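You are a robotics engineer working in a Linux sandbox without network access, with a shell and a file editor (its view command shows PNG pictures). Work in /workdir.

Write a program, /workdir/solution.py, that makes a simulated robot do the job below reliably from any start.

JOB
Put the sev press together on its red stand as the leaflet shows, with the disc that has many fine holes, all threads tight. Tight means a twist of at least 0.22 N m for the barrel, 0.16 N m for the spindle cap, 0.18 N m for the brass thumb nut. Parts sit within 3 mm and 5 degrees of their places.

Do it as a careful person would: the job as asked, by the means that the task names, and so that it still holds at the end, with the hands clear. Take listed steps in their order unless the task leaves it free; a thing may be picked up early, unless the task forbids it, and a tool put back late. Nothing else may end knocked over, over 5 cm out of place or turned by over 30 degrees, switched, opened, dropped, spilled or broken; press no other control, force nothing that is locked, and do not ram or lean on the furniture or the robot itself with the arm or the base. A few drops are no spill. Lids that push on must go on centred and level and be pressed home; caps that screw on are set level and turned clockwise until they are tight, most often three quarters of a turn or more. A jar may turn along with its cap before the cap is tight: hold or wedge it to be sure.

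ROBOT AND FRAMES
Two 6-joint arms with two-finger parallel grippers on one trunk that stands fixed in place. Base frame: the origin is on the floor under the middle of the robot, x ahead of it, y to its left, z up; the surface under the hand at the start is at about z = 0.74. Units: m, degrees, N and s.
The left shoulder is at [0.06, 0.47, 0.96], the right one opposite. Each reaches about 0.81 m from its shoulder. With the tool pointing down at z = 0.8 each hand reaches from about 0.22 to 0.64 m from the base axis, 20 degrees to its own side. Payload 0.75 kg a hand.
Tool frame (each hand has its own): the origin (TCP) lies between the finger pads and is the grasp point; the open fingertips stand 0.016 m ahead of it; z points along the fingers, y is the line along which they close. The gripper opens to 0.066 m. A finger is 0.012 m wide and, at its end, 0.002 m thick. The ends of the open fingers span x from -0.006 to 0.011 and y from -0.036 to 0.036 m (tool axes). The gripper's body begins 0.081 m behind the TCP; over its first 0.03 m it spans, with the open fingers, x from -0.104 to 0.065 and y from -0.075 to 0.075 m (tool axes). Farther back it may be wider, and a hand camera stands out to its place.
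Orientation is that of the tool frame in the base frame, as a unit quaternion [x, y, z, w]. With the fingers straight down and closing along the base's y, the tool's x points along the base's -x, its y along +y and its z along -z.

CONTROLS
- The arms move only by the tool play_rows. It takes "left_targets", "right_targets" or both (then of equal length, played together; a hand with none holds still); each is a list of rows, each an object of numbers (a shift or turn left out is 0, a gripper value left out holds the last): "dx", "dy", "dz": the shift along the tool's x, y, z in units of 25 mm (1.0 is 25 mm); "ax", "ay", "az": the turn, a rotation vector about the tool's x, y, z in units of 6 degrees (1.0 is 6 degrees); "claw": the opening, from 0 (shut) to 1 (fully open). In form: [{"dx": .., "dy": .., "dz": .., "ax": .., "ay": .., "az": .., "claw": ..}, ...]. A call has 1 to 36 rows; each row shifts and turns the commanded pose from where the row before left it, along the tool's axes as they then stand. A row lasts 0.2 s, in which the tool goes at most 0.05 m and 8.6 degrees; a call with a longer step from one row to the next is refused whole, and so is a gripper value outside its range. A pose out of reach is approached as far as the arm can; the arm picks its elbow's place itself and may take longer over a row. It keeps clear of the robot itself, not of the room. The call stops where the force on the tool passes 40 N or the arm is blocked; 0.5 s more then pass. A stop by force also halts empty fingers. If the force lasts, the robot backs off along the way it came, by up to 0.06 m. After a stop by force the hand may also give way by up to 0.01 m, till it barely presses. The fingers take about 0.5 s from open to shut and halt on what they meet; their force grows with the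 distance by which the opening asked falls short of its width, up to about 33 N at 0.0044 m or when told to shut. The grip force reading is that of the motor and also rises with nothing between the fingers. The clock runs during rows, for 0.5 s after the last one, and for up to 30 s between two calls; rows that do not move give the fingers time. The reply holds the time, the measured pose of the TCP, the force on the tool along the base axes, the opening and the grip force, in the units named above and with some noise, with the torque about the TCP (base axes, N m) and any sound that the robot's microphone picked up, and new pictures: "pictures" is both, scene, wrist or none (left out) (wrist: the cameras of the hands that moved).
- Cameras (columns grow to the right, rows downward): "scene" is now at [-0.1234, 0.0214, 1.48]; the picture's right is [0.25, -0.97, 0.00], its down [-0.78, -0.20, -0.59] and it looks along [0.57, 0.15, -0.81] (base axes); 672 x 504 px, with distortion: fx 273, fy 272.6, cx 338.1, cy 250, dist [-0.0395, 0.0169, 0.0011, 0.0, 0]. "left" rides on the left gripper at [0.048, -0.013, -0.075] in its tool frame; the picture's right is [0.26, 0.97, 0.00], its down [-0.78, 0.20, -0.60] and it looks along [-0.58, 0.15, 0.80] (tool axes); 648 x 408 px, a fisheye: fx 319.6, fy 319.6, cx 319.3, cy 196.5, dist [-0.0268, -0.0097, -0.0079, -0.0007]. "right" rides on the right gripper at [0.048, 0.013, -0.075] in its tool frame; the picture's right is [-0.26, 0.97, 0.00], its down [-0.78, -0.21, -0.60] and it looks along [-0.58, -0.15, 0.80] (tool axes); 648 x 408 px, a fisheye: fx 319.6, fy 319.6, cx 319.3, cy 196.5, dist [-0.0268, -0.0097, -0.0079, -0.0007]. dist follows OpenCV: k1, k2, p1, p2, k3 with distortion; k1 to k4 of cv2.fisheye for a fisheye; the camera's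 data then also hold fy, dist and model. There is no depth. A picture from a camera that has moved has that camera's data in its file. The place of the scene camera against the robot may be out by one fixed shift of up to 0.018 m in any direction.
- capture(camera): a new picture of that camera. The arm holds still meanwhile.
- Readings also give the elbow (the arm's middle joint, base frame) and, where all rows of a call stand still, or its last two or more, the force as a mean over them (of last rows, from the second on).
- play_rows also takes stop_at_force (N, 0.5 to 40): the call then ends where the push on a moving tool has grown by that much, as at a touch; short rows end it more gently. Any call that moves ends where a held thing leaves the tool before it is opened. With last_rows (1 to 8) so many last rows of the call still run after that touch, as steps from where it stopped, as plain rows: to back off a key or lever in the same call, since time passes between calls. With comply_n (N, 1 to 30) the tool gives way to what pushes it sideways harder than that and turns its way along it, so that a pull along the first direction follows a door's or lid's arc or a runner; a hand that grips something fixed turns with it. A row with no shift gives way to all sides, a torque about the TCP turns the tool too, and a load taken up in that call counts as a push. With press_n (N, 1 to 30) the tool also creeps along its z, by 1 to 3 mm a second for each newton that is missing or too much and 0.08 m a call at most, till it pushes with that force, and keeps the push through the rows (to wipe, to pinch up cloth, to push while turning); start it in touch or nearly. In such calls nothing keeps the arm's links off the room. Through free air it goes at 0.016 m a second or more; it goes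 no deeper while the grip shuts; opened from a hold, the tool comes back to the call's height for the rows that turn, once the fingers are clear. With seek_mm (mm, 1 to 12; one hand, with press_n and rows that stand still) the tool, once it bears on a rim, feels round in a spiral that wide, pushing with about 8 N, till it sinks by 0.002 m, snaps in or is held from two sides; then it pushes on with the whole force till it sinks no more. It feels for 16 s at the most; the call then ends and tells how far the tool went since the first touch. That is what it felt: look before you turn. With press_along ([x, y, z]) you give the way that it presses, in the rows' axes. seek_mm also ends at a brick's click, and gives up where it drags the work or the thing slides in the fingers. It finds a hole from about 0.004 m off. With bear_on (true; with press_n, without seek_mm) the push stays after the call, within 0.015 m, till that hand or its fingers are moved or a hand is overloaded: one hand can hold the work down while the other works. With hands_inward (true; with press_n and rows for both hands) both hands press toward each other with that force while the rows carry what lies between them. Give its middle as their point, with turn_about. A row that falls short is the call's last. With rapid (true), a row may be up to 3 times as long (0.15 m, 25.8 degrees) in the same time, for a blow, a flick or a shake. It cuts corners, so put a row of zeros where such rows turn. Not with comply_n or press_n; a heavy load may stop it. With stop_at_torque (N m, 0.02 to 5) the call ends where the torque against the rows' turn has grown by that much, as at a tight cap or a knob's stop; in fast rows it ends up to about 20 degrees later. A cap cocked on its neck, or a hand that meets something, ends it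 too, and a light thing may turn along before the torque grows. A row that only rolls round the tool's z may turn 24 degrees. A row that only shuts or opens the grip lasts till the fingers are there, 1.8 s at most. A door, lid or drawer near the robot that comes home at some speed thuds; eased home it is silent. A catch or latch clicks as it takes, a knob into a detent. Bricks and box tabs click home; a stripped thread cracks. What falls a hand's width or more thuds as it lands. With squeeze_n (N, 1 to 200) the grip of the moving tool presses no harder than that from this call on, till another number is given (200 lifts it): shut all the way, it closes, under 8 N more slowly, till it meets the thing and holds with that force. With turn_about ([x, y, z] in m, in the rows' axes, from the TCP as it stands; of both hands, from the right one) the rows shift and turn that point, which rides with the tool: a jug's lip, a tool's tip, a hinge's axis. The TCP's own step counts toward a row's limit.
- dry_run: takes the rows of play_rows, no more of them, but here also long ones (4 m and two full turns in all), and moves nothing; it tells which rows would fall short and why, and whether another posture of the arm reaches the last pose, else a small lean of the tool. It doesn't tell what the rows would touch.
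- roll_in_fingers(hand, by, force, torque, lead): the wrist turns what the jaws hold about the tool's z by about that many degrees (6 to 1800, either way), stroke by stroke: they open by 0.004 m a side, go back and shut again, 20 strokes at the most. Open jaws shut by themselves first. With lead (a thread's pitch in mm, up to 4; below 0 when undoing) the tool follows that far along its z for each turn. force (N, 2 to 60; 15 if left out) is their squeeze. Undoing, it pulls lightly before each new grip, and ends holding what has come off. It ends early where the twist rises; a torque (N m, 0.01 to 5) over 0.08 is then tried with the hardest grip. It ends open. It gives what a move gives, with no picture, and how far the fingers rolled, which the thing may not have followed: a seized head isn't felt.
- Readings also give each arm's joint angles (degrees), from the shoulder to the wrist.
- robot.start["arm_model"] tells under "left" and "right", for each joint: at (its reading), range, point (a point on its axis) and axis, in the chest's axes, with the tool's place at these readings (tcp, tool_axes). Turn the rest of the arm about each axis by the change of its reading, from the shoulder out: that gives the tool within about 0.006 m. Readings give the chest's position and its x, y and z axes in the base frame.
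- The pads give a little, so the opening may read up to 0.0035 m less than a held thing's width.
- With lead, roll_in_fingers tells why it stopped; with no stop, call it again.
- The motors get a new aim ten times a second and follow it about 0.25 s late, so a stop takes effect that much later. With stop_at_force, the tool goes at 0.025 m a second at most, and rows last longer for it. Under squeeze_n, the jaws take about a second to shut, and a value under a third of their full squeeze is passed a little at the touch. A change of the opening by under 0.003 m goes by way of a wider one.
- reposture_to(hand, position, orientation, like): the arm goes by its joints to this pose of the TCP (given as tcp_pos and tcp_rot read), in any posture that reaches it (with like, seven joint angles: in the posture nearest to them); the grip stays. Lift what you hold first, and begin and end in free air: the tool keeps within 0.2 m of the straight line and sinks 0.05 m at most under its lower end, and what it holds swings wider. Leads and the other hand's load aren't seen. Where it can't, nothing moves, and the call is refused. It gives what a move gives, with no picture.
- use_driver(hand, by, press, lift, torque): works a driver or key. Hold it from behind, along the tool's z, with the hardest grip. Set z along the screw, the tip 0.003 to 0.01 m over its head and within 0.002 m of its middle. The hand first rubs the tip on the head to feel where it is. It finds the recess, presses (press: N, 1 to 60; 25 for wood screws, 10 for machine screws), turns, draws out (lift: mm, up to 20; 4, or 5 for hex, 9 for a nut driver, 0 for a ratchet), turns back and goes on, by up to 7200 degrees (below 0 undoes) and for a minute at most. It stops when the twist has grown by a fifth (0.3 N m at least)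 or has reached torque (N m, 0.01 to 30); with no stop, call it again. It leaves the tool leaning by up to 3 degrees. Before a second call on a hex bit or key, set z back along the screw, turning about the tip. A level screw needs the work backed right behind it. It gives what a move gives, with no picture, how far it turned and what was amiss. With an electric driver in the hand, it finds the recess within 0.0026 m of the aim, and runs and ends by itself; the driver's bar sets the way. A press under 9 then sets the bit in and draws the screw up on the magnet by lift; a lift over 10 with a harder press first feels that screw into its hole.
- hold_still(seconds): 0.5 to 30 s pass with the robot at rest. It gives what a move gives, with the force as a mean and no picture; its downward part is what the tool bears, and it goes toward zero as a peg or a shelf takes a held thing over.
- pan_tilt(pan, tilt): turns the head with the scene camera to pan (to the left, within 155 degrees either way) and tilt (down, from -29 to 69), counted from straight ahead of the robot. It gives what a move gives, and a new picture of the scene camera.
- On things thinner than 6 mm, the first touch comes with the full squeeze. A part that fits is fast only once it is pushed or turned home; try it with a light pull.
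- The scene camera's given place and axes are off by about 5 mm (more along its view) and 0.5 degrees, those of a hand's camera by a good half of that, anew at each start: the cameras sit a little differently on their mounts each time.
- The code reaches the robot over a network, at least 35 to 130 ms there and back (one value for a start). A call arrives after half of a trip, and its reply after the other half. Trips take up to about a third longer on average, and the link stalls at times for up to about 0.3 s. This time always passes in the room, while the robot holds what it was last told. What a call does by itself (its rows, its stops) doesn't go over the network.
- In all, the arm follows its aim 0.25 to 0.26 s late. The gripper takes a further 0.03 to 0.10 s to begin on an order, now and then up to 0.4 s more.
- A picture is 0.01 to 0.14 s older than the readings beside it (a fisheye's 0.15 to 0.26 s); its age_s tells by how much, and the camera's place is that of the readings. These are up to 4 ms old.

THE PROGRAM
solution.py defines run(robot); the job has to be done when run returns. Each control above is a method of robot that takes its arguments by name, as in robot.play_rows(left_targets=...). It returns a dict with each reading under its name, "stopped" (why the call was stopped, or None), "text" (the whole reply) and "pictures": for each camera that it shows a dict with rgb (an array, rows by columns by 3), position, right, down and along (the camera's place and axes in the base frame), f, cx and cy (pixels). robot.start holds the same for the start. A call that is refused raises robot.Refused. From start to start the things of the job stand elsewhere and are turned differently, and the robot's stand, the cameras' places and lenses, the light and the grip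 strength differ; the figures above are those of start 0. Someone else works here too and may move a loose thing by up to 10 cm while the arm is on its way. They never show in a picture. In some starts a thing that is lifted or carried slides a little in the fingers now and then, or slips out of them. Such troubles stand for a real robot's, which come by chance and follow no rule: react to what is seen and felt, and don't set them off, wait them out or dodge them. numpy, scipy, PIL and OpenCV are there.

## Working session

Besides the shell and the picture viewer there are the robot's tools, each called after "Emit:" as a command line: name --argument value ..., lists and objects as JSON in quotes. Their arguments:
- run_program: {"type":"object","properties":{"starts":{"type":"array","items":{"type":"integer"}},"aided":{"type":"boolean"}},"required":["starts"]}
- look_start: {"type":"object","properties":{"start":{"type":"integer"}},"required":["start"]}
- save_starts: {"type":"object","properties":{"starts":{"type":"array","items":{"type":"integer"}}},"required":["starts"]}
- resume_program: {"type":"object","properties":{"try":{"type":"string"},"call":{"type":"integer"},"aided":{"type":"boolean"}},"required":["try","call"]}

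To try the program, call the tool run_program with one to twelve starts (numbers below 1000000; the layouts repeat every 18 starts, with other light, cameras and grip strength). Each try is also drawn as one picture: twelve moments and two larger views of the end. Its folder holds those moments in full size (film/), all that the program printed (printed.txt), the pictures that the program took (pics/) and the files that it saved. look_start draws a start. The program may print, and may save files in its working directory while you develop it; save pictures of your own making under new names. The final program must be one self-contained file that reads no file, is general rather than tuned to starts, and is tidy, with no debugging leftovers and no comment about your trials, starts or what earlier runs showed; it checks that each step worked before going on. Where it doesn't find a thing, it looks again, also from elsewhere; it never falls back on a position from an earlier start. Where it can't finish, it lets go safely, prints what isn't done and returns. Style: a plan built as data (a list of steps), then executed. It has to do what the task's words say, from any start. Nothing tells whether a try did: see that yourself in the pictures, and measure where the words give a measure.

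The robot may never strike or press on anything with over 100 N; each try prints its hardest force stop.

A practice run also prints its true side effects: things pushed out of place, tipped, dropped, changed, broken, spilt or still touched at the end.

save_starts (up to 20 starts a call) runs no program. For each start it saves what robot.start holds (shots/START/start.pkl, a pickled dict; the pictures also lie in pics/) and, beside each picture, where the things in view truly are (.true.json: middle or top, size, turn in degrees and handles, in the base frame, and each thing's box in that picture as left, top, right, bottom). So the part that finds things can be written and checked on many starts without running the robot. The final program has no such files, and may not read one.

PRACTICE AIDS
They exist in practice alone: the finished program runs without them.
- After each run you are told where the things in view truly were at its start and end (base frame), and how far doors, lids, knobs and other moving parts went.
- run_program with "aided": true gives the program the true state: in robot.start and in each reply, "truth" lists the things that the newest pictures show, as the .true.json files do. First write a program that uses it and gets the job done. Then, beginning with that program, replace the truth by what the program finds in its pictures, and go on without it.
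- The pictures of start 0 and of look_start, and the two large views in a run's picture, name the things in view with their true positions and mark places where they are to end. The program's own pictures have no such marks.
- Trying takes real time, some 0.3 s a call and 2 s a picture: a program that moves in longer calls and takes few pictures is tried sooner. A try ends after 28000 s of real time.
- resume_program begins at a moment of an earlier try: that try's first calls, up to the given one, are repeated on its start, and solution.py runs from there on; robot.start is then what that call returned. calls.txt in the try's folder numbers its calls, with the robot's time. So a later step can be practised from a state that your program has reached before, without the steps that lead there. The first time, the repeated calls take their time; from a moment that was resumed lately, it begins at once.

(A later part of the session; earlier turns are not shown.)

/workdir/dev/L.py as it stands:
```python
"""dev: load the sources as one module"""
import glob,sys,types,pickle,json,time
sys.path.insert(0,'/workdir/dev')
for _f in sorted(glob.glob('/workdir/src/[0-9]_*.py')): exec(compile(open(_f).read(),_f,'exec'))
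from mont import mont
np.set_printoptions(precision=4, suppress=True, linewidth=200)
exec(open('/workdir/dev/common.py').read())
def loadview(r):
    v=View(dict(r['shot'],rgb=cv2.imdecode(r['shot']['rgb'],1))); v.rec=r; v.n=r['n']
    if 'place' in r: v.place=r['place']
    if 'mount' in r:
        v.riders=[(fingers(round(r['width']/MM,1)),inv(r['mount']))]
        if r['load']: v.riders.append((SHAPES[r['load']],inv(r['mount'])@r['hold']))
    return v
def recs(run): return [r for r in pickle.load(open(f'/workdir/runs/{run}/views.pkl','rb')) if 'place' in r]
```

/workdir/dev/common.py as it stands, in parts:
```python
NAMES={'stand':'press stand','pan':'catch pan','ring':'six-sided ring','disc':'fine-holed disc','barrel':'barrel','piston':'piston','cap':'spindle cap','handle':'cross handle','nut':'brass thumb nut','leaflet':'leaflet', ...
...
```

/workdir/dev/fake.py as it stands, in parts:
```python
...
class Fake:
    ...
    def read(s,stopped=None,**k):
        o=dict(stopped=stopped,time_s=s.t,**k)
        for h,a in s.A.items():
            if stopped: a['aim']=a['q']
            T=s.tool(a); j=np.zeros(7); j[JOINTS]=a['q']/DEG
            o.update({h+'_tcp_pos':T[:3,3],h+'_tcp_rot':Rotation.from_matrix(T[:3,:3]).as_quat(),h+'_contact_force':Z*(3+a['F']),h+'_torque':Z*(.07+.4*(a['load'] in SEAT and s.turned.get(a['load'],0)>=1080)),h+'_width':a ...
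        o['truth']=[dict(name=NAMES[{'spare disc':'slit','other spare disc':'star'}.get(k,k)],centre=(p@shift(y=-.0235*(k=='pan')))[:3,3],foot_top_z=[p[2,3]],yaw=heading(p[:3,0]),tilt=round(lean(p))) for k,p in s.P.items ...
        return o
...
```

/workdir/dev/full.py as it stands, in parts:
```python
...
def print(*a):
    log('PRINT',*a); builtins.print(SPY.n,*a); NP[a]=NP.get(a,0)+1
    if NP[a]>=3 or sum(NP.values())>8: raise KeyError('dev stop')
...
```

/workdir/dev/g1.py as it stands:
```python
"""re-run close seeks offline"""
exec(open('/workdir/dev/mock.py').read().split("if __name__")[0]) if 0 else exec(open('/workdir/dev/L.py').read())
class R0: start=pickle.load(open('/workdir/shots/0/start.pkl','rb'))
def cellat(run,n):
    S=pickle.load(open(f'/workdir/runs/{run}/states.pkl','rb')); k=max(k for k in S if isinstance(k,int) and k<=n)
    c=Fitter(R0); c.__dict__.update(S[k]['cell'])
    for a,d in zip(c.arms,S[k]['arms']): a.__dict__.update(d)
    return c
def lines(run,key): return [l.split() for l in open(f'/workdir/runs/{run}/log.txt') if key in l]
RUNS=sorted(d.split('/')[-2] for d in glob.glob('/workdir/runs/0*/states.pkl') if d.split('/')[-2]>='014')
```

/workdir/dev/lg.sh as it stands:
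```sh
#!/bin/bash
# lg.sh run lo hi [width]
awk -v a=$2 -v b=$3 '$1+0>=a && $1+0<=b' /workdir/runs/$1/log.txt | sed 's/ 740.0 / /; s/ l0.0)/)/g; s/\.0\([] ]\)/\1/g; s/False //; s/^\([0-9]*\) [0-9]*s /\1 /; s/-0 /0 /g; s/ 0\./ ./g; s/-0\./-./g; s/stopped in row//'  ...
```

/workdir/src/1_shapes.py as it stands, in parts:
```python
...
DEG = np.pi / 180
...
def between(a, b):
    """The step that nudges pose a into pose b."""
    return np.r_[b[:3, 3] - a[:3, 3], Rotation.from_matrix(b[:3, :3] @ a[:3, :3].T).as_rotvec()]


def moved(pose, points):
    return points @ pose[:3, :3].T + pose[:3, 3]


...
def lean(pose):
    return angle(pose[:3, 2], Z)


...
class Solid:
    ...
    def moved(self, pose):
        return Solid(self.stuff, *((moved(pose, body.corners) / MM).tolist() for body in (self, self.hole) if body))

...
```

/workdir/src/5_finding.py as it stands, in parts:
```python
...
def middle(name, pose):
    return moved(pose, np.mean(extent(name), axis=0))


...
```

```bash
cd /workdir && export OPENBLAS_NUM_THREADS=1; cat dev/show.py; cat src/2_vision.py
```

```text
"""show.py run:n[,n..] ... : draws the noted items on the views taken at these calls"""
exec(open('/workdir/dev/L.py').read())
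import os
ims=[]; W=int(os.environ.get('W',500)); SC=float(os.environ.get('SC',2)); COLS=int(os.environ.get('COLS',3)); only=os.environ.get('ONLY')
for a in sys.argv[1:]:
    run,ns=a.split(':'); R=recs(run)
    for n in ns.split(','):
        lo,hi=(int(x) for x in (n.split('-')*2)[:2])
        for r in R:
            if lo<=r['n']<=hi:
                v=loadview(r); its={}
                for k,p in r.get('items',[]): its.setdefault(k,p)
                if only: its={k:p for k,p in its.items() if k in only}
                it=[(SHAPES[k],p) for k,p in its.items()]
                im=draw(v,it,SC,(W,W) if it else None,f"{run[4:]} {r['n']}",it)
                if not it: im=cv2.resize(im,(W,W*im.shape[0]//im.shape[1])); im=np.vstack([im,np.zeros((W-len(im),W,3),np.uint8)])
                ims.append(im)
ims+=[ims[0]*0]*(-len(ims)%COLS)
cv2.imwrite('/tmp/s.png',np.vstack([np.hstack(ims[i:i+COLS]) for i in range(0,len(ims),COLS)]))

# ---------------------------------------------------------------- pictures

COLOURS = ("red", "brass", "wood", "dark", "green")


def sample(image, pixels):
    grid = pixels.reshape(len(pixels), -1, 2).astype(np.float32)
    return cv2.remap(image, grid, None, cv2.INTER_LINEAR).reshape(pixels.shape[:-1] + image.shape[2:])


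def looks(rgb):
    """How much each colour looks like each stuff."""
    red, green, blue = np.moveaxis(np.log(rgb + 12), -1, 0)
    warm, yellow = red - green, green - blue
    return {"red": ramp(warm - 1.2 * np.maximum(yellow, 0), 0.12, 0.4),
            "brass": ramp(yellow, 0.22, 0.5) * ramp(warm, -0.2, 0),
            "wood": ramp(warm, 0.1, 0.25) * ramp(-yellow, -0.7, -0.4) * ramp(yellow, 0, 0.1),
            "green": ramp(-warm, 0.08, 0.4),
            "dark": ramp(-rgb.max(-1), -110, -60),
            "finger": -(red + green) / 3}


def cast(scene, eye, points):
    """Depth and stuff of what is met first on the way from the eye to each point."""
    rays = (points - eye) / norm(points - eye, axis=1)[:, None]
    depths, stuffs = [np.full(len(points), 9.0)], [""]
    for shape, pose in scene:
        local_eye, local_rays = moved(inv(pose), eye), rays @ pose[:3, :3]
        depths += [solid.depth(local_eye, local_rays) for solid in shape]
        stuffs += [solid.stuff for solid in shape]
    return np.min(depths, 0), np.array(stuffs)[np.argmin(depths, 0)]


@dataclass
class Outline:
    """The edge points of a shape that a view should show, and where it does show them."""
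    points: np.ndarray
    pixels: np.ndarray
    normals: np.ndarray
    stuffs: np.ndarray
    flanks: np.ndarray
    weights: np.ndarray
    misses: np.ndarray = None
    strengths: np.ndarray = None

    def rises(self, stuff):
        """+1 where the stuff begins along the normal, -1 where it ends, else 0."""
        return (self.stuffs[1] == stuff) * 1.0 - (self.stuffs[0] == stuff)


class View:
    """A picture, the pose of its camera, and the shapes that ride in front of it."""

    def __init__(self, shot):
        self.place = frame(Rotation.from_matrix(np.c_[shot["right"], shot["down"], shot["along"]]).as_matrix(),
                           shot["position"])
        self.focal = np.array([shot["f"], shot.get("fy", shot["f"])])
        self.centre = np.array([shot["cx"], shot["cy"]])
        self.bend = shot.get("dist", [0] * 5)
        self.fisheye = shot.get("model") == "fisheye"
        self.read_place, self.arm, self.joints, self.riders, self.maps = self.place, None, None, [], {}
        rgb = shot["rgb"].astype(np.float32)
        gain = 180 / max(float(np.percentile(rgb[::4, ::4], 85)), 1)
        self.rgb, self.white = cv2.GaussianBlur(rgb, (0, 0), 0.7) * gain, 240 * gain

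    def valid(self, pixels):
        inside = ((pixels >= 2) & (pixels <= np.array(self.rgb.shape[1::-1]) - 3)).all(-1)
        return inside & (norm(pixels - self.centre, axis=-1) < (0.995 if self.fisheye else 9) * self.focal[0])

    def project(self, points):
        x, y, z = np.moveaxis(moved(inv(self.place), points), -1, 0)
        k = self.bend
        if self.fisheye:
            radius = np.hypot(x, y) + 1e-12
            slant = np.minimum(np.arctan2(radius, z), 1.4)
            square = slant * slant
            gain = slant * (1 + square * (k[0] + square * (k[1] + square * (k[2] + square * k[3])))) / radius
            x, y = x * gain, y * gain
        else:
            x, y = x / np.maximum(z, MM), y / np.maximum(z, MM)
            square = x * x + y * y
            gain = 1 + square * (k[0] + square * (k[1] + square * k[4])) + 2 * (k[2] * y + k[3] * x)
            x, y = x * gain + k[3] * square, y * gain + k[2] * square
        return np.stack([x, y], -1) * self.focal + self.centre

    def outline(self, shape, pose, others=(), alone=False):
        """The edges of the shape that nothing hides; None if there are hardly any."""
        eye, gap = self.place[:3, 3], 5
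        local_eye = moved(inv(pose), eye)
        spacing = gap * norm(local_eye - shape[0].corners.mean(0)) / self.focal[0]
        edges = [body.edges(local_eye, spacing) for solid in shape for body in (solid, solid.hole) if body]
        local, pieces, sharp = (np.concatenate(column) for column in zip(*edges))
        points, pieces = moved(pose, local), pieces @ pose[:3, :3].T
        distance = norm(points - eye, axis=1)
        across = np.cross(points - eye, pieces)
        across *= (distance / self.focal[0] / norm(across, axis=1))[:, None]
        scene = [(shape, pose), *others]
        scene += [(rider, self.place @ at) for rider, at in self.riders if rider is not shape and not alone]
        probes = np.vstack([points + pixels * across for pixels in (0, -0.15, 0.15, -4, 4)])
        depth, stuff = (result.reshape(5, -1) for result in cast(scene, eye, probes))
        pixels = self.project(points)
        tangents = self.project(points + pieces / 2) - self.project(points - pieces / 2)
        lengths = norm(tangents, axis=1) + 1e-9
        normals = tangents[:, ::-1] * (1, -1) / lengths[:, None]
        normals *= np.sign(((self.project(points + across) - pixels) * normals).sum(1))[:, None]
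        border, ledge = stuff[1] != stuff[2], np.abs(depth[1] - depth[2]) > 12 * MM
        shown = (depth[0] > distance - 0.4 * MM) & self.valid(pixels) & (stuff != "unseen").all(0)
        if shape[0].stuff == "finger":
            shown &= border
        else:
            crease = (stuff[3] == stuff[4]) & (np.abs(depth[3] - depth[4]) < 20 * MM)
            shown &= (stuff != "finger").all(0) & (border | crease | ledge)
        if shown.sum() < 8:
            return None
        mirrors = ~sharp & (stuff[1:3] == "brass").any(0)  # a polished flank takes the colour of what is behind it
        weights = np.minimum(lengths / gap, 1) * np.where(border & ~mirrors, 1, np.where(ledge & ~mirrors, 0.6, 0.3))
        return Outline(local[shown], pixels[shown], normals[shown], stuff[1:3, shown], stuff[3:, shown], weights[shown])

    def match(self, outline, reach):
        """Looks up to reach pixels across the outline for the edges of the picture."""
        steps = np.arange(-reach - 3, reach + 3.01, 0.5)
        line = outline.pixels[:, None] + steps[:, None] * outline.normals[:, None]
        along = outline.normals[:, None, ::-1] * (1.5, -1.5)
        colour = sum(sample(self.rgb, line + side * along) for side in (-1, 0, 1)) / 3
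        valid = self.valid(line)
        slope = norm(colour[:, 8:-4] - colour[:, 4:-8], axis=2) / 2 * (valid[:, 12:] & valid[:, :-12])
        agreement, known = np.zeros_like(slope), np.zeros((len(slope), 1))
        for stuff, share in looks(colour).items():
            rises = outline.rises(stuff)[:, None]
            agreement += rises * (share[:, 12:] - share[:, :-12])
            known += np.abs(rises)
        agreement = np.where(known > 0, np.clip(2 * agreement / np.maximum(known, 1), 0.1, 1), 0.5)
        peak = np.pad((slope[:, 1:-1] >= slope[:, :-2]) & (slope[:, 1:-1] > slope[:, 2:]), ((0, 0), (1, 1)))
        merit = peak * agreement * slope / (slope + 12) * np.exp(-0.5 * (steps[6:-6] / reach) ** 2)
        each, best = np.arange(len(slope)), np.clip(merit.argmax(1), 1, slope.shape[1] - 2)
        before, top, after = (slope[each, best + k] for k in (-1, 0, 1))
        fine = np.clip((before - after) / np.minimum(2 * (before - 2 * top + after), -1e-6), -0.5, 0.5)
        outline.misses = steps[6 + best] + fine / 2
        outline.strengths = merit[each, best] * (top > 2)
        return outline

    def hits(self, outline):
        """For each matched point, from 0 to 1: it lies on an edge, with the right colours on both sides."""
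        colour = sample(self.rgb, np.stack([outline.pixels + side * outline.normals for side in (-4, 4)]))
        like = looks(colour)
        brass = np.max([2 * like["brass"], 0.6 * like["dark"], colour.max(2) > self.white], 0)
        right = np.select([outline.flanks == stuff for stuff in ("brass", "dark", "wood", "red")],
                          [brass, 1.4 - 2 * like["green"], 1, 1], 1.5 - 1.5 * like["brass"]).clip(0, 1).prod(0)
        return right * ramp(-np.abs(outline.misses), -2, -0.8) * ramp(outline.strengths, 0.03, 0.15)

    def errors(self, outline, pose):
        """Pixels by which the shape, at this pose, lies off the edges that were matched."""
        return ((self.project(moved(pose, outline.points)) - outline.pixels) * outline.normals).sum(1) - outline.misses

    def free(self):
        """Mask of the pixels that show the room rather than the hand or its load."""
        mask = self.valid(np.dstack(np.indices(self.rgb.shape[:2])[::-1])).astype(np.float32)
        for shape, at in self.riders:
            for solid in shape:
                rim = self.project(moved(self.place @ at, solid.edges(inv(at)[:3, 3], 10 * MM)[0]))
                cv2.fillConvexPoly(mask, cv2.convexHull(rim.astype(np.int32)), 0)
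        return cv2.erode(mask, np.ones((5, 5)))

    def cues(self, size):
        """Maps, size pixels to a cell, of what is free, of the edges' direction and of where each colour begins."""
        if size not in self.maps:
            dx, dy = (cv2.Sobel(self.rgb, -1, *order, scale=0.125) for order in ((1, 0), (0, 1)))
            xx, yy, xy = (dx * dx).sum(2), (dy * dy).sum(2), (dx * dy).sum(2)
            energy = xx + yy + max(25, 10 * np.median(xx + yy))
            shares, free = looks(self.rgb), self.free()
            pairs = {"edge": [(xx - yy) / energy / 3, 2 * xy / energy / 3]}
            for stuff in COLOURS:
                pairs[stuff] = [cv2.Sobel(shares[stuff], -1, *order, scale=0.125) for order in ((1, 0), (0, 1))]
            gain = free[..., None] * (2.5 * (size ** 2 + 2) ** 0.5)
            maps = {"free": free, **{name: np.dstack(pair) * gain for name, pair in pairs.items()}}
            self.maps[size] = {name: cv2.GaussianBlur(layer, (0, 0), size)[::size, ::size].copy()
                               for name, layer in maps.items()}
        return self.maps[size]

    def scan(self, shape, pose, shifts, step):
        """How well the shape suits the picture at many shifts, which lie step apart, and how much of it shows."""
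        outline = self.outline(shape, pose, alone=True)
        if not outline:
            return np.zeros((2, len(shifts)))
        size = 2 if step * self.focal[0] < 6 * norm(pose[:3, 3] - self.place[:3, 3]) else 4
        total = np.cumsum(outline.weights / ((outline.normals @ outline.normals.T) ** 4 @ outline.weights))
        some = np.searchsorted(total, (np.arange(50) + 0.5) / 50 * total[-1])
        cells = self.project(moved(pose, outline.points[some]) + shifts[:, None]) / size
        x, y = outline.normals[some].T
        wanted = {"edge": np.c_[x * x - y * y, 2 * x * y]}
        wanted.update({stuff: np.c_[x, y] * outline.rises(stuff)[some, None] for stuff in COLOURS})
        merit = sum(np.einsum("spc,pc->s", sample(self.cues(size)[name], cells), cue)
                    for name, cue in wanted.items() if cue.any())
        return np.array([merit / len(some), sample(self.cues(size)["free"], cells).mean(1)])

    def sight(self, points):
        """How well the view shows the points: 0 if not at all, and the more the nearer they are."""
        free = sample(self.cues(4)["free"], self.project(points) / 4)
        return np.mean(free * ramp(-norm(points - self.place[:3, 3], axis=1), -0.6, -0.1))


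def solve(errors, weights, guess, slack, tolerance):
    """Robust least squares; the unknowns are drawn toward zero as their slack tells."""
    for _ in range(4):
        error = errors(guess)
        slopes = np.stack([(errors(guess + 1e-6 * unit) - error) / 1e-6 for unit in np.eye(len(guess))], 1)
        trust = weights / (1 + (error / tolerance) ** 2) ** 2
        stiffness = slopes.T @ (slopes * trust[:, None]) + np.diag(slack ** -2.0)
        guess = guess - np.linalg.solve(stiffness, slopes.T @ (trust * error) + guess / slack ** 2)
    return guess


def slack(level_mm, height_mm, tilt, yaw):
    return np.array([level_mm * MM, level_mm * MM, height_mm * MM, tilt * DEG, tilt * DEG, yaw * DEG])


def matches(views, shape, pose, reach, others=()):
    outlines = [(view, view.outline(shape, pose, others)) for view in views]
    return [(view, view.match(outline, reach)) for view, outline in outlines if outline]


def fit(views, shape, pose, leeway, reaches=(8, 5, 3, 2), others=()):
    """The pose near the given one at which the shape lies best on the pictures' edges."""
    step = np.zeros(6)
    for reach in reaches:
        found = matches(views, shape, nudged(pose, step), reach, others)
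        if found:
            step = solve(lambda x: np.concatenate([view.errors(edges, nudged(pose, x)) for view, edges in found]),
                         np.concatenate([edges.weights * edges.strengths for _, edges in found]),
                         step, leeway, max(1, reach / 3))
    return nudged(pose, step)


@dataclass
class Sighting:
    """A pose of a shape, the length of outline that should show, and the length that does."""
    pose: np.ndarray
    due: float = 0.0
    seen: float = 0.0

    @property
    def share(self):
        return self.seen / (self.due + 2)

    @property
    def evidence(self):
        return self.seen - 0.4 * self.due


def sighting(views, shape, pose, others=()):
    found = matches(views, shape, pose, 3, others)
    return Sighting(pose, sum(edges.weights.sum() for _, edges in found),
                    sum(edges.weights @ view.hits(edges) for view, edges in found))


def best_turn(views, shape, key, pose, yaws, others=()):
    """The pose turned about its own axis so that one solid of the shape, the key, shows best."""
    rest = shape[:key] + shape[key + 1:]
    return max((pose @ turn(Z, yaw) for yaw in yaws),
               key=lambda turned: sighting(views, [shape[key]], turned, [(rest, turned), *others]).share)


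def grid(radius, step):
    side = np.arange(-round(radius / step), round(radius / step) + 1) * step
    return np.array(list(product(side, side, [0])))


def peaks(views, shape, poses, shifts, step):
    """Each pose at the shift that suits the pictures best, with its merit."""
    for pose in poses:
        merit, shown = sum(view.scan(shape, pose, shifts, step) for view in views)
        merit = merit / (shown + 0.7)
        yield merit.max(), shift(*shifts[merit.argmax()]) @ pose


def likeliest(rated, count):
    """The best poses of those rated, no two of them alike."""
    chosen = []
    for _, pose in sorted(rated, key=lambda peak: -peak[0]):
        if len(chosen) < count and all(np.abs(between(pose, other) / slack(6, 3, 18, 18)).max() > 1 for other in chosen):
            chosen.append(pose)
    return chosen


def search(views, shape, poses, radius, step, leeway, count=4, others=()):
    """The best sighting of the shape within the radius of any of the poses."""
    fits = [fit(views, shape, pose, leeway, others=others)
            for pose in likeliest(peaks(views, shape, poses, grid(radius, step), step), count)]
    return max((sighting(views, shape, pose, others) for pose in fits), key=lambda found: found.share)
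```

```bash
cd /workdir && export OPENBLAS_NUM_THREADS=1; W=620 SC=1.6 COLS=2 ONLY=barrel python3 dev/show.py 017_start52:274,276
```

```text
(no output)
```

View /tmp/s.png

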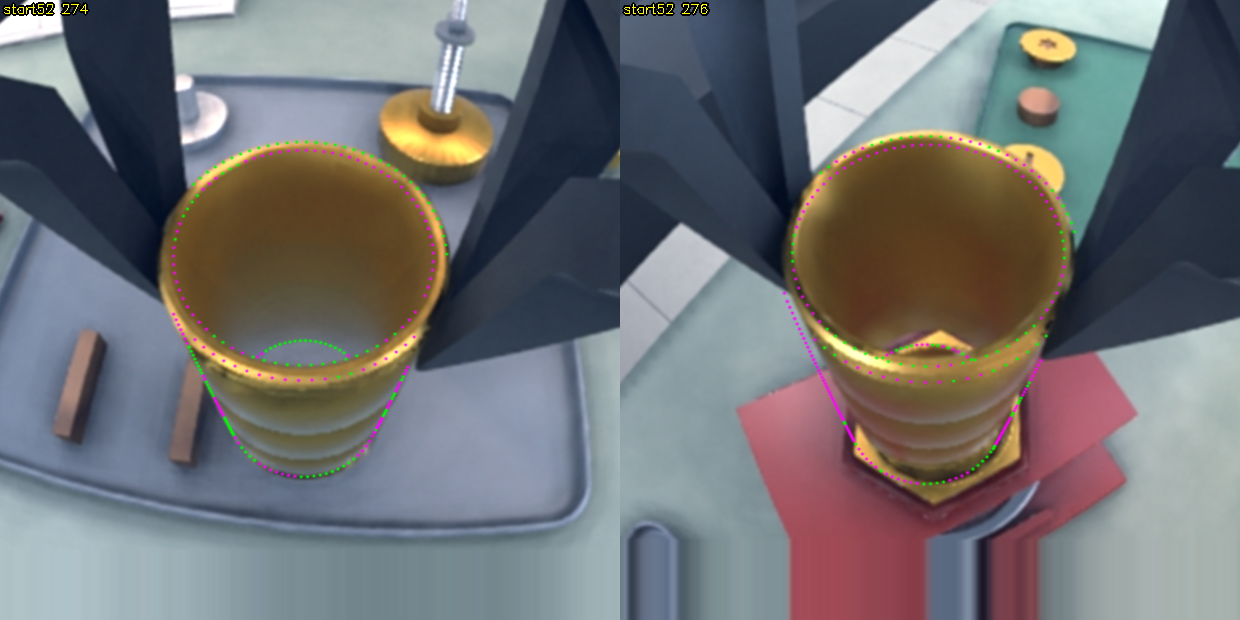

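```bash
cd /workdir && export OPENBLAS_NUM_THREADS=1; cat > dev/h1.py <<'E'
exec(open('/workdir/dev/g1.py').read())
for run in RUNS:
    last=None
    for r in recs(run):
        if not r.get('load'): last=None; continue
        name=r['load']; t=[t for t in r['truth'] if t['name']==NAMES[name]]
        its=[p for k,p in r.get('items',[]) if k==name]
        if not t or not its: continue
        t=t[0]; tool=r['place']@inv(r['mount'])
        tm=moved(inv(tool),np.array(t['centre'])); em=moved(inv(tool),middle(name,its[0])); e0=middle(name,r['hold'])
        up=(inv(tool)@its[0])[:3,2]; rot=between(r['hold'],inv(tool)@its[0])[3:]/DEG
        dt=(tm-last)*1e3 if last is not None else (tm-e0)*1e3
        de=(em-e0)*1e3
        if norm(de)>2.2 or norm(rot)>2 or (last is not None and norm(dt)>2.8): print(run,r['n'],name,'first' if last is None else '','true d',dt.round(1),'est d',de.round(1),'rot',rot.round(1),'lean %.0f/%s'%(lean(its[0]),t.get('tilt')),'tool %.0f'%(180-lean(tool)),'err',((em-tm)*1e3).round(1))
        last=tm
E
python3 dev/h1.py
```

```text
014_start23 86 pan  true d [-2.  -2.2 -0. ] est d [ 0.4  0.  -0.1] rot [0. 0. 0.] lean 1/1 tool 1 err [2.3 0.9 0.6]
014_start24 123 pan  true d [ 1.  -6.9  0.5] est d [-0.1 -0.1  0.1] rot [ 0.  0. -0.] lean 1/1 tool 1 err [ 0.9  2.7 -1.6]
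014_start32 112 pan  true d [ 4.3 -1.4 -0.1] est d [-0.6  0.1 -0.2] rot [-0. -0. -0.] lean 0/1 tool 0 err [-1.1 -0.7 -1.7]
014_start33 87 pan  true d [ 1.8 -0.2  5.6] est d [0.1 0.3 3.3] rot [-0.1 -3.9  0.3] lean 4/4 tool 10 err [-0.2  5.1 -1.3]
015_start23 125 pan  true d [-0.4 -0.1  0.1] est d [ 0.5 -0.7 -2.5] rot [ 0.4 -2.5  0.7] lean 3/0 tool 0 err [ 1.2  0.6 -2.6]
015_start23 267 barrel first true d [-2.5  0.2 -2.7] est d [-0.9  0.1 -2.3] rot [-0.8 -1.7 -1.1] lean 1/0 tool 1 err [ 1.6 -0.   0.3]
015_start23 352 barrel  true d [ 2.6 -2.2  0.4] est d [ 0.4  0.3 -0.1] rot [-0.   0.  -0.1] lean 0/2 tool 1 err [ 1.9  1.8 -1.3]
015_start24 84 pan  true d [ 1.  -6.4  0.7] est d [-0.1 -0.2  0.1] rot [-0.  -0.   0.1] lean 1/1 tool 1 err [ 1.1  2.7 -1.9]
015_start32 83 pan  true d [ 4.6 -1.3 -0.3] est d [-0.2 -0.2 -1.4] rot [-0.7  0.2  0.1] lean 1/1 tool 1 err [-1.7  0.3 -1.5]
015_start32 93 pan  true d [ 0.6 -0.6 -0.1] est d [ 0.3 -0.1 -1.8] rot [-1.1 -2.   0.2] lean 2/1 tool 0 err [-1.1  0.5 -3.5]
015_start32 264 barrel  true d [ 2.6 -1.5 -0.6] est d [0.1 0.1 0.1] rot [-0.   0.   0.6] lean 1/1 tool 30 err [ 0.4 -0.1 -0.8]
015_start32 293 barrel  true d [-3.7  0.3  1.2] est d [-0.1  0.   0. ] rot [-0.  -0.  -0.6] lean 1/1 tool 1 err [ 3.  -0.2 -0.7]
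015_start33 128 pan  true d [3.  1.3 2.1] est d [ 0.1  0.  -0. ] rot [-0.  0.  0.] lean 1/1 tool 10 err [-0.2  3.8 -1.4]
015_start33 207 disc  true d [-3.8 -1.8  1.3] est d [-0.  -0.1  0.1] rot [-0.  -0.  -0.6] lean 1/1 tool 1 err [-0.8  4.   0. ]
015_start33 241 barrel first true d [ 1.7  0.9 -2. ] est d [-3.6 -0.5  2.6] rot [ 0.7 -1.9 -0.4] lean 1/1 tool 9 err [-5.4 -1.4  4.6]
015_start33 299 barrel  true d [ 1.3  8.6 -1.3] est d [-0.8  0.8 -0.1] rot [ 0. -0. -0.] lean 0/1 tool 0 err [-1.2 -4.2  0.5]
015_start33 301 barrel  true d [0.3 0.8 0.3] est d [ 4.  -1.1 -1.8] rot [0.4 2.5 0. ] lean 3/1 tool 0 err [ 2.5 -6.  -1.6]
015_start33 386 piston  true d [-1.4  2.4  1.5] est d [ 0.1 -0.1 -0. ] rot [-0.  -0.   0.1] lean 1/1 tool 20 err [-2.7 -3.2  1.8]
016_start38 82 pan  true d [ 6.5  0.9 -0.9] est d [ 1.1 -0.9 -0.8] rot [-0.   2.3  0.4] lean 2/3 tool 1 err [-4.1 -0.7 -0. ]
016_start38 165 disc  true d [ 0.4 -3.8 -0.4] est d [-0.2 -0.   0.2] rot [ 0.   0.  -0.1] lean 0/0 tool 1 err [-1.7  4.1 -0.9]
016_start38 198 barrel  true d [-2.9  1.8  1.9] est d [ 0.  -0.  -0.1] rot [-0.  -0.   0.1] lean 1/0 tool 20 err [-1.  -5.3 -0.4]
016_start38 226 barrel  true d [0.  5.6 1.7] est d [ 0.1 -0.1 -0.1] rot [-0.   0.  -0.1] lean 0/3 tool 6 err [-3.6 -1.7 -0.7]
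016_start41 85 pan first true d [0.9 0.9 1.4] est d [-0.9 -0.6  1. ] rot [ 0.  -0.8  1.9] lean 2/1 tool 1 err [-1.8 -1.4 -0.4]
016_start41 87 pan  true d [-2.9  0.1 -0.8] est d [-0.2  1.  -0. ] rot [-0.   0.  -1.1] lean 1/1 tool 1 err [ 0.9 -0.6  0.5]
016_start41 240 barrel  true d [ 0.2 -3.3  1. ] est d [-0.8  0.9 -0.1] rot [-0.  -0.  -0.1] lean 1/2 tool 1 err [-0.3  2.1  1.1]
016_start41 432 cap  true d [ 0.8 -4.6  1.1] est d [ 0.1 -0.2 -0.5] rot [-0.   0.   0.2] lean 1/1 tool 1 err [ 0.2  3.  -0.6]
016_start42 86 pan  true d [ 1.9 -5.6  3.1] est d [ 0.2 -0.1  3.3] rot [-0.   3.6 -0.1] lean 3/4 tool 1 err [-0.1  2.1 -0.5]
016_start42 170 ring  true d [-2.8 -0.1 -1. ] est d [ 0.1  0.1 -0.1] rot [-0.  -0.  -0.1] lean 1/1 tool 1 err [ 3.   3.2 -0.9]
016_start42 252 barrel  true d [ 4.7  4.4 -1.1] est d [0.7 0.6 0.3] rot [ 0.   0.  -0.4] lean 1/1 tool 10 err [-3.   0.5  0.5]
016_start42 407 cap  true d [-3.8  4.8 -1.7] est d [ 0.  -0.2 -0.2] rot [-0.  -0.   0.9] lean 1/1 tool 19 err [-2.8 -2.2  0.1]
016_start48 87 pan  true d [ 3.7 -2.8 -0.9] est d [ 0.  -0.4  0.1] rot [ 0. -0.  1.] lean 1/0 tool 1 err [-0.7  1.  -1.1]
016_start49 85 pan  true d [ 1.8  2.4 -0.6] est d [0.  0.  0.1] rot [-0. -0.  0.] lean 1/1 tool 9 err [-3.4  5.3  0.4]
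016_start52 84 pan first true d [ 2.2 -4.2  0.4] est d [-1.4 -1.   2.9] rot [ 0.  -1.1  0.2] lean 1/1 tool 1 err [-3.6  3.2  2.5]
016_start52 86 pan  true d [-6.6  3.4  1.4] est d [-1.5 -0.2 -0.2] rot [ 0. -0.  0.] lean 1/1 tool 1 err [ 1.5 -0.5  0.9]
016_start52 158 ring  true d [-2.7 -1.5  0.7] est d [ 0.3  0.2 -0.4] rot [-0.  -0.  -0.1] lean 1/1 tool 31 err [ 1.2 -2.1 -0.8]
017_start41 85 pan  true d [-0.8 -2.9 -0.8] est d [-0.2  1.6 -0.1] rot [-0.  -0.  -1.6] lean 1/1 tool 2 err [ 1.3  1.5 -0.2]
017_start41 261 barrel  true d [2.8 0.6 1. ] est d [-0.  -0.3 -0.1] rot [-0.  -0.  -0.1] lean 1/1 tool 1 err [-0.8  0.3 -0.3]
017_start41 596 nut  true d [-0.1 -3.2  0.5] est d [-0.2 -0.1 -0. ] rot [0.  0.  0.2] lean 1/1 tool 11 err [-1.4  1.7  0.6]
017_start42 83 pan  true d [ 2.1 -6.7  6.6] est d [-2.6 -0.   1.8] rot [-0.  -5.8  0.8] lean 6/8 tool 2 err [-3.1  2.  -5.3]
017_start42 85 pan  true d [-1.  -0.4 -1.7] est d [2.8 0.1 2.7] rot [-0.1 10.2 -0.4] lean 10/11 tool 6 err [ 0.7  2.5 -0.9]
017_start42 195 barrel first true d [-1.2 -4.3 -0.4] est d [-0.5  0.5 -2.1] rot [-0.1 -0.4  0.3] lean 1/1 tool 8 err [ 0.7  4.9 -1.7]
017_start42 197 barrel  true d [ 4.3  5.2 -1.3] est d [ 1.  -0.5  0.1] rot [-0.  -0.   0.1] lean 1/1 tool 8 err [-2.6 -0.9 -0.3]
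017_start42 333 piston first true d [ 3.1 -4.9 -1.5] est d [ 3.3  0.4 -4.3] rot [ 0.  -1.6 -0.2] lean 1/0 tool 30 err [ 0.2  5.2 -2.8]
017_start42 383 cap  true d [-4.2  1.2 -1.7] est d [0.  0.  0.1] rot [-0.  -0.  -0.3] lean 2/1 tool 20 err [-2.4  0.2  0.9]
017_start42 413 cap  true d [ 4.4  6.5 -0.8] est d [ 0.  -0.1 -0.2] rot [ 0.  -0.  -0.6] lean 0/0 tool 1 err [-2.7 -2.9 -1.4]
017_start42 584 nut first true d [ 6.8 -1.9 -2.2] est d [ 1.2  0.1 -2.4] rot [ 0.  -3.8  0.1] lean 3/0 tool 20 err [-5.5  2.  -0.1]
017_start42 615 nut first true d [-1.3  4.  -1.9] est d [-0.6  0.7  0.3] rot [-0.2  4.3 -4.8] lean 175/179 tool 40 err [ 0.6 -3.4  2.2]
017_start42 618 nut  true d [ 2.2 -6.3 -0.7] est d [ 0.5 -0.5  0.1] rot [0.  0.  0.3] lean 90/86 tool 53 err [-1.1  2.4  2.9]
017_start43 121 barrel  true d [2.1 9.2 0.1] est d [-0.  -0.1  0.1] rot [-0.  -0.   0.3] lean 1/1 tool 1 err [-7.1 -8.4 -1. ]
017_start43 148 pan  true d [-2.3 12.3  0.6] est d [ 0.5  0.9 -0.7] rot [-0.  -0.1 -0.9] lean 1/2 tool 1 err [-4.9 -3.5  0.7]
017_start43 191 ring first true d [3.6 1.  1.4] est d [-1.9  1.2  2.9] rot [-0.  -2.4  0.2] lean 2/0 tool 20 err [-5.5  0.2  1.5]
017_start43 193 ring  true d [ 0.8  3.4 -0.8] est d [-0.4  0.3  0.2] rot [ 0.   0.1 -0.1] lean 1/3 tool 18 err [-6.7 -2.9  2.5]
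017_start43 278 barrel  true d [-13.3  -5.5   3.1] est d [ 2.3 -0.8  3.1] rot [-0.2  1.1  0.6] lean 0/1 tool 2 err [ 8.2 -4.1 -0.4]
017_start43 388 piston  true d [ 2.4  5.6 -0.4] est d [ 0.2  0.1 -0. ] rot [-0.  -0.   0.6] lean 0/1 tool 21 err [ 2.4 -5.5 -1.2]
017_start43 418 piston  true d [ 2.7  1.6 -0.5] est d [ 2.  -1.2 -3.2] rot [-0.  -1.3  0. ] lean 2/1 tool 1 err [-7.1 -2.5 -1. ]
017_start43 471 piston first true d [ 7.9  0.  -0.7] est d [-0.   0.3 -1.4] rot [-0.  -5.8  0. ] lean 6/0 tool 0 err [-7.9  0.3 -0.7]
017_start43 473 piston  true d [-7.9 -7.9  1.4] est d [ 1.8 -0.2  0.1] rot [ 0.   0.  -0.1] lean 0/6 tool 6 err [ 1.9  8.1 -2.1]
017_start43 492 piston  true d [5.7 6.6 0.5] est d [-2.1  0.3 -0. ] rot [-0.   0.  -0.1] lean 0/5 tool 6 err [-6.1  1.2 -1.9]
017_start43 524 piston  true d [0.9 2.9 0.3] est d [ 1.8 -0.3 -0.1] rot [-0. -0. -0.] lean 1/1 tool 0 err [-7.2 -1.9 -1.3]
017_start43 601 cap  true d [-13.5   1.4  -0.4] est d [ 0.1 -0.1 -0.2] rot [ 0.  -0.   0.3] lean 0/0 tool 1 err [ 8.5 -0.8 -1.1]
017_start43 706 handle  true d [2.2 9.2 0. ] est d [ 1.1 -0.1 -2.2] rot [-0.  -1.1 -0.2] lean 1/1 tool 10 err [-6.3 -5.1  1.9]
017_start43 794 nut  true d [-11.7   0.5  -0.7] est d [0.  0.2 0. ] rot [ 0.  -0.  -0.1] lean 1/1 tool 1 err [ 6.2 -0.9  1.4]
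017_start50 108 pan  true d [ 5.3 -0.5 -0.3] est d [-0.2 -0.5  0. ] rot [ 0.  -0.   1.1] lean 0/1 tool 0 err [-2.5 -0.8 -1.4]
017_start50 153 ring first true d [-1.4  2.  -0.1] est d [-1.4 -0.6 -1.3] rot [ 0.1 -2.3  2.5] lean 2/0 tool 20 err [ 0.  -2.6 -1.1]
017_start50 155 ring  true d [ 1.5 -1.4 -0.1] est d [-0.   0.2  0.5] rot [ 0.  -0.  -2.6] lean 1/2 tool 18 err [-1.5 -1.  -0.6]
017_start50 264 barrel  true d [-4.1 -0.7  0.7] est d [-0.7  0.8 -0.2] rot [0.  0.  0.2] lean 1/1 tool 1 err [ 2.8  0.6 -0.2]
017_start50 438 cap  true d [ 0.8 -2.4  1.3] est d [ 0.2 -0.1 -0.1] rot [-0.  -0.  -0.1] lean 1/1 tool 30 err [ 1.1  0.1 -3.3]
017_start50 468 cap  true d [-4.3 -2.   0.8] est d [-0.   0.  -0.1] rot [ 0.  -0.   0.6] lean 0/0 tool 0 err [ 3.4  1.6 -2. ]
017_start50 565 handle  true d [-2.3  3.   1. ] est d [-0.6 -0.3 -0.1] rot [ 0.  -0.   0.6] lean 0/0 tool 20 err [-1.9 -2.2  2.6]
017_start50 567 handle  true d [0.3 0.1 0.2] est d [ 2.5 -0.6 -3.2] rot [-0.1  0.3 -0.5] lean 0/0 tool 20 err [ 0.2 -2.9 -0.9]
017_start50 614 nut  true d [-5.3 -1.5  0.2] est d [-0.1 -0.2 -0. ] rot [-0.  -0.  -0.1] lean 1/1 tool 1 err [1.9 2.  0.5]
017_start51 87 pan  true d [2.7 0.8 1.5] est d [ 0.1 -0.  -0. ] rot [-0.  0.  0.] lean 1/1 tool 10 err [-0.1  2.8 -1.6]
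017_start51 167 disc  true d [-3.5 -1.6  1.4] est d [ 0.1 -0.3 -0.2] rot [-0. -0.  0.] lean 0/2 tool 1 err [-0.7  4.1  0.2]
017_start51 231 barrel  true d [ 3.5  7.7 -1.4] est d [ 0.4  0.9 -0.1] rot [ 0.  -0.   0.1] lean 0/1 tool 1 err [-1.1 -4.3  0.6]
017_start51 422 cap  true d [ 1.4  6.9 -0.3] est d [-0.  -0.2  0.2] rot [ 0.  -0.   0.7] lean 1/0 tool 1 err [-1.9 -4.1 -1.8]
017_start51 526 handle  true d [ 6.2 -1.2  0.6] est d [ 1.6 -0.8  0.1] rot [-0.  0. -0.] lean 1/2 tool 3 err [-4.5  3.7  1.1]
017_start51 677 nut  true d [ 2.9  8.  -1.8] est d [ 2.1 -0.2 -2.3] rot [-0.  -2.3  0.1] lean 2/1 tool 0 err [-2.3 -4.7 -0.7]
017_start52 87 pan  true d [-6.2  3.1  1.4] est d [-0.   0.9 -0.2] rot [-0.  -0.1 -0.4] lean 1/1 tool 1 err [ 3.9  0.7 -1.2]
017_start52 132 ring first true d [ 2.8  0.8 -1.1] est d [ 1.1 -3.3 -0.1] rot [ 0. -0.  0.] lean 1/0 tool 30 err [-1.7 -4.1  1. ]
017_start52 135 ring  true d [-3.  -1.1  0.4] est d [ 0.3  0.2 -0.3] rot [ 0.  -0.  -0.2] lean 1/1 tool 30 err [ 1.6 -2.9  0.2]
017_start52 166 ring  true d [-2.5 -1.9 -1.3] est d [0.2 0.1 0. ] rot [ 0. -0.  0.] lean 1/1 tool 1 err [ 4.3 -1.2  0.1]
017_start52 276 barrel  true d [ 5.5 -0.4 -2. ] est d [ 4.7 -0.8 -2.4] rot [-0.   2.1 -0.5] lean 2/0 tool 1 err [ 1.5  1.6 -1.7]
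```

```bash
cd /workdir && export OPENBLAS_NUM_THREADS=1; for p in pan ring disc barrel piston cap handle nut; do echo -n "$p: "; cat runs/01[67]*/log.txt | grep -a "inhand $p" | sed 's/.*\] 0\.\([0-9]*\) .*/\1/' | tr '\n' ' '; echo; done; dev/lg.sh 017_start43 405 545 150 | grep -v "advance\|press"; W=400 SC=1.8 COLS=3 ONLY=piston python3 dev/show.py 017_start43:416,418,420,471,473,475
```

```text
pan: 67 68 57 55 48 58 51 67 67 55 66 59 44 50 57 66 61 66 72 53 66 83 77 71 73 74 70 50 76 74 75 76 76 71 50 72 58 59 67 70 52 75 55 59 59 58 57 53 40 58 56 74 72 77 63 66 69 71 71 70 74 60 67 77 69 68 65 61 69 60 85 84 83 84 60 74 50 60 66 66 71 74 57 64 
ring: 59 51 61 63 60 62 66 65 67 56 47 48 67 74 55 62 61 62 64 68 67 70 72 51 58 62 48 56 49 61 64 64 72 75 52 61 64 
disc: 95 76 65 85 73 49 93 69 75 96 94 90 92 90 80 67 93 63 65 93 85 70 93 67 52 90 77 68 93 77 68 
barrel: 55 57 42 43 42 55 39 46 48 45 37 48 52 58 50 44 40 42 54 44 44 45 46 53 47 44 67 58 42 51 45 33 39 34 40 33 43 42 41 33 33 
piston: 67 52 67 70 56 60 73 59 65 73 61 61 75 75 72 73 52 78 63 67 62 69 63 67 47 73 51 50 73 80 81 68 61 
cap: 54 52 56 59 59 55 48 54 52 62 62 63 63 52 64 66 66 50 45 61 59 59 48 48 61 66 63 55 56 61 58 57 
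handle: 67 67 59 48 42 71 69 72 54 51 75 54 46 51 63 55 55 55 57 61 56 58 
nut: 59 53 45 81 57 46 54 85 54 48 51 52 49 46 39 69 46 53 56 42 
405 confirm piston .73 [0.1 -.3 .5 | 0 0 -.3]
416 inhand piston [-.1 .8 0 | 0 0 -.1] .72 (146.6 -129.4 32.9 y84.9 l0.1) true (146.2 -131.5 34 y-75 t0) w .0126
418 inhand piston [1.6 -1.1 -3.2 | 0 -1.3 0] .73 (-.3 1.9 191.7 y100.2 l2.1) true (0.1 2 189 y-60 t1) w .0126
420 inhand piston [0 0 0 | 0 0 -.3] .52 (0.4 -2.6 166.3 y100.4 l0.6) true (0.9 -2.1 163 y-60 t2) w .0126
436 PRINT Trouble: the piston doesn't go in; trying again.
436 LAY left piston (300 315 y12.8)
438 inhand piston [0 0 0 | 0 0 -.2] .78 (-108.5 -194.3 29.7 y100.3 l0.2) true (-109.7 -192.8 27 y-60 t1) w .0126
455 seek piston 2 1 .83/49 (-107.1 -191.4 .1 y87.7) true (-108.6 -190.9 0 y-60 t0)
455 PICK left piston tilt (0, 0) eff .00 open 28 (302.5 313.1 y0.6)
457 confirm piston .84 [0 .4 .2 | 0 0 -2.5]
459 confirm piston .74 [-.3 -.3 .5 | 0 0 -2.5]
471 inhand piston [-1.6 .3 -1.5 | 0 -5.8 0] .63 (-105.9 -189 31.4 y82.8 l5.7) true (-108.5 -189.9 30 y-60 t0) w .0122
473 inhand piston [1.8 -.1 .1 | 0 0 -.1] .67 (-1.3 1.7 184.8 y-19.9 l0.3) true (0 0 180 y-163 t6) w .0122
475 inhand piston [0 .1 .1 | 0 0 -.1] .62 (-.3 1.1 168.2 y-19.9 l0.1) true (1.1 .9 163 y-163 t6) w .0122
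490 PRINT Trouble: the piston doesn't go in; trying again.
490 LAY left piston (315 195 y-17.0)
492 inhand piston [-2.1 .3 0 | 0 0 -.1] .69 (12.4 -181.7 27.9 y70.2 l0.4) true (11.4 -181.2 23 y-70 t5) w .0122
508 seek piston 2 1 .85/52 (12.1 -184.4 .3 y84.3) true (11.2 -184.2 0 y-69 t0)
508 PICK left piston tilt (0, 0) eff .00 open 28 (316 194.1 740.2 y-2.6)
510 confirm piston .80 [-.3 .5 .3 | 0 0 -0]
512 confirm piston .82 [-.1 .2 .9 | 0 0 .6]
522 inhand piston [-1.6 .6 0 | 0 0 -0] .63 (12.3 -182.9 30.4 y85.0) true (10.2 -184.2 29 y-69 t0) w .0122
524 inhand piston [1.8 -.3 -.1 | 0 0 -0] .67 (-1.5 .8 187.9 y100.3 l0.6) true (-.9 1.1 186 y-53 t1) w .0122
526 inhand piston [0 0 0 | 0 0 -.1] .47 (-.5 -1.2 167.6 y100.2 l0.4) true (-.1 -1 166 y-54 t0) w .0122
```

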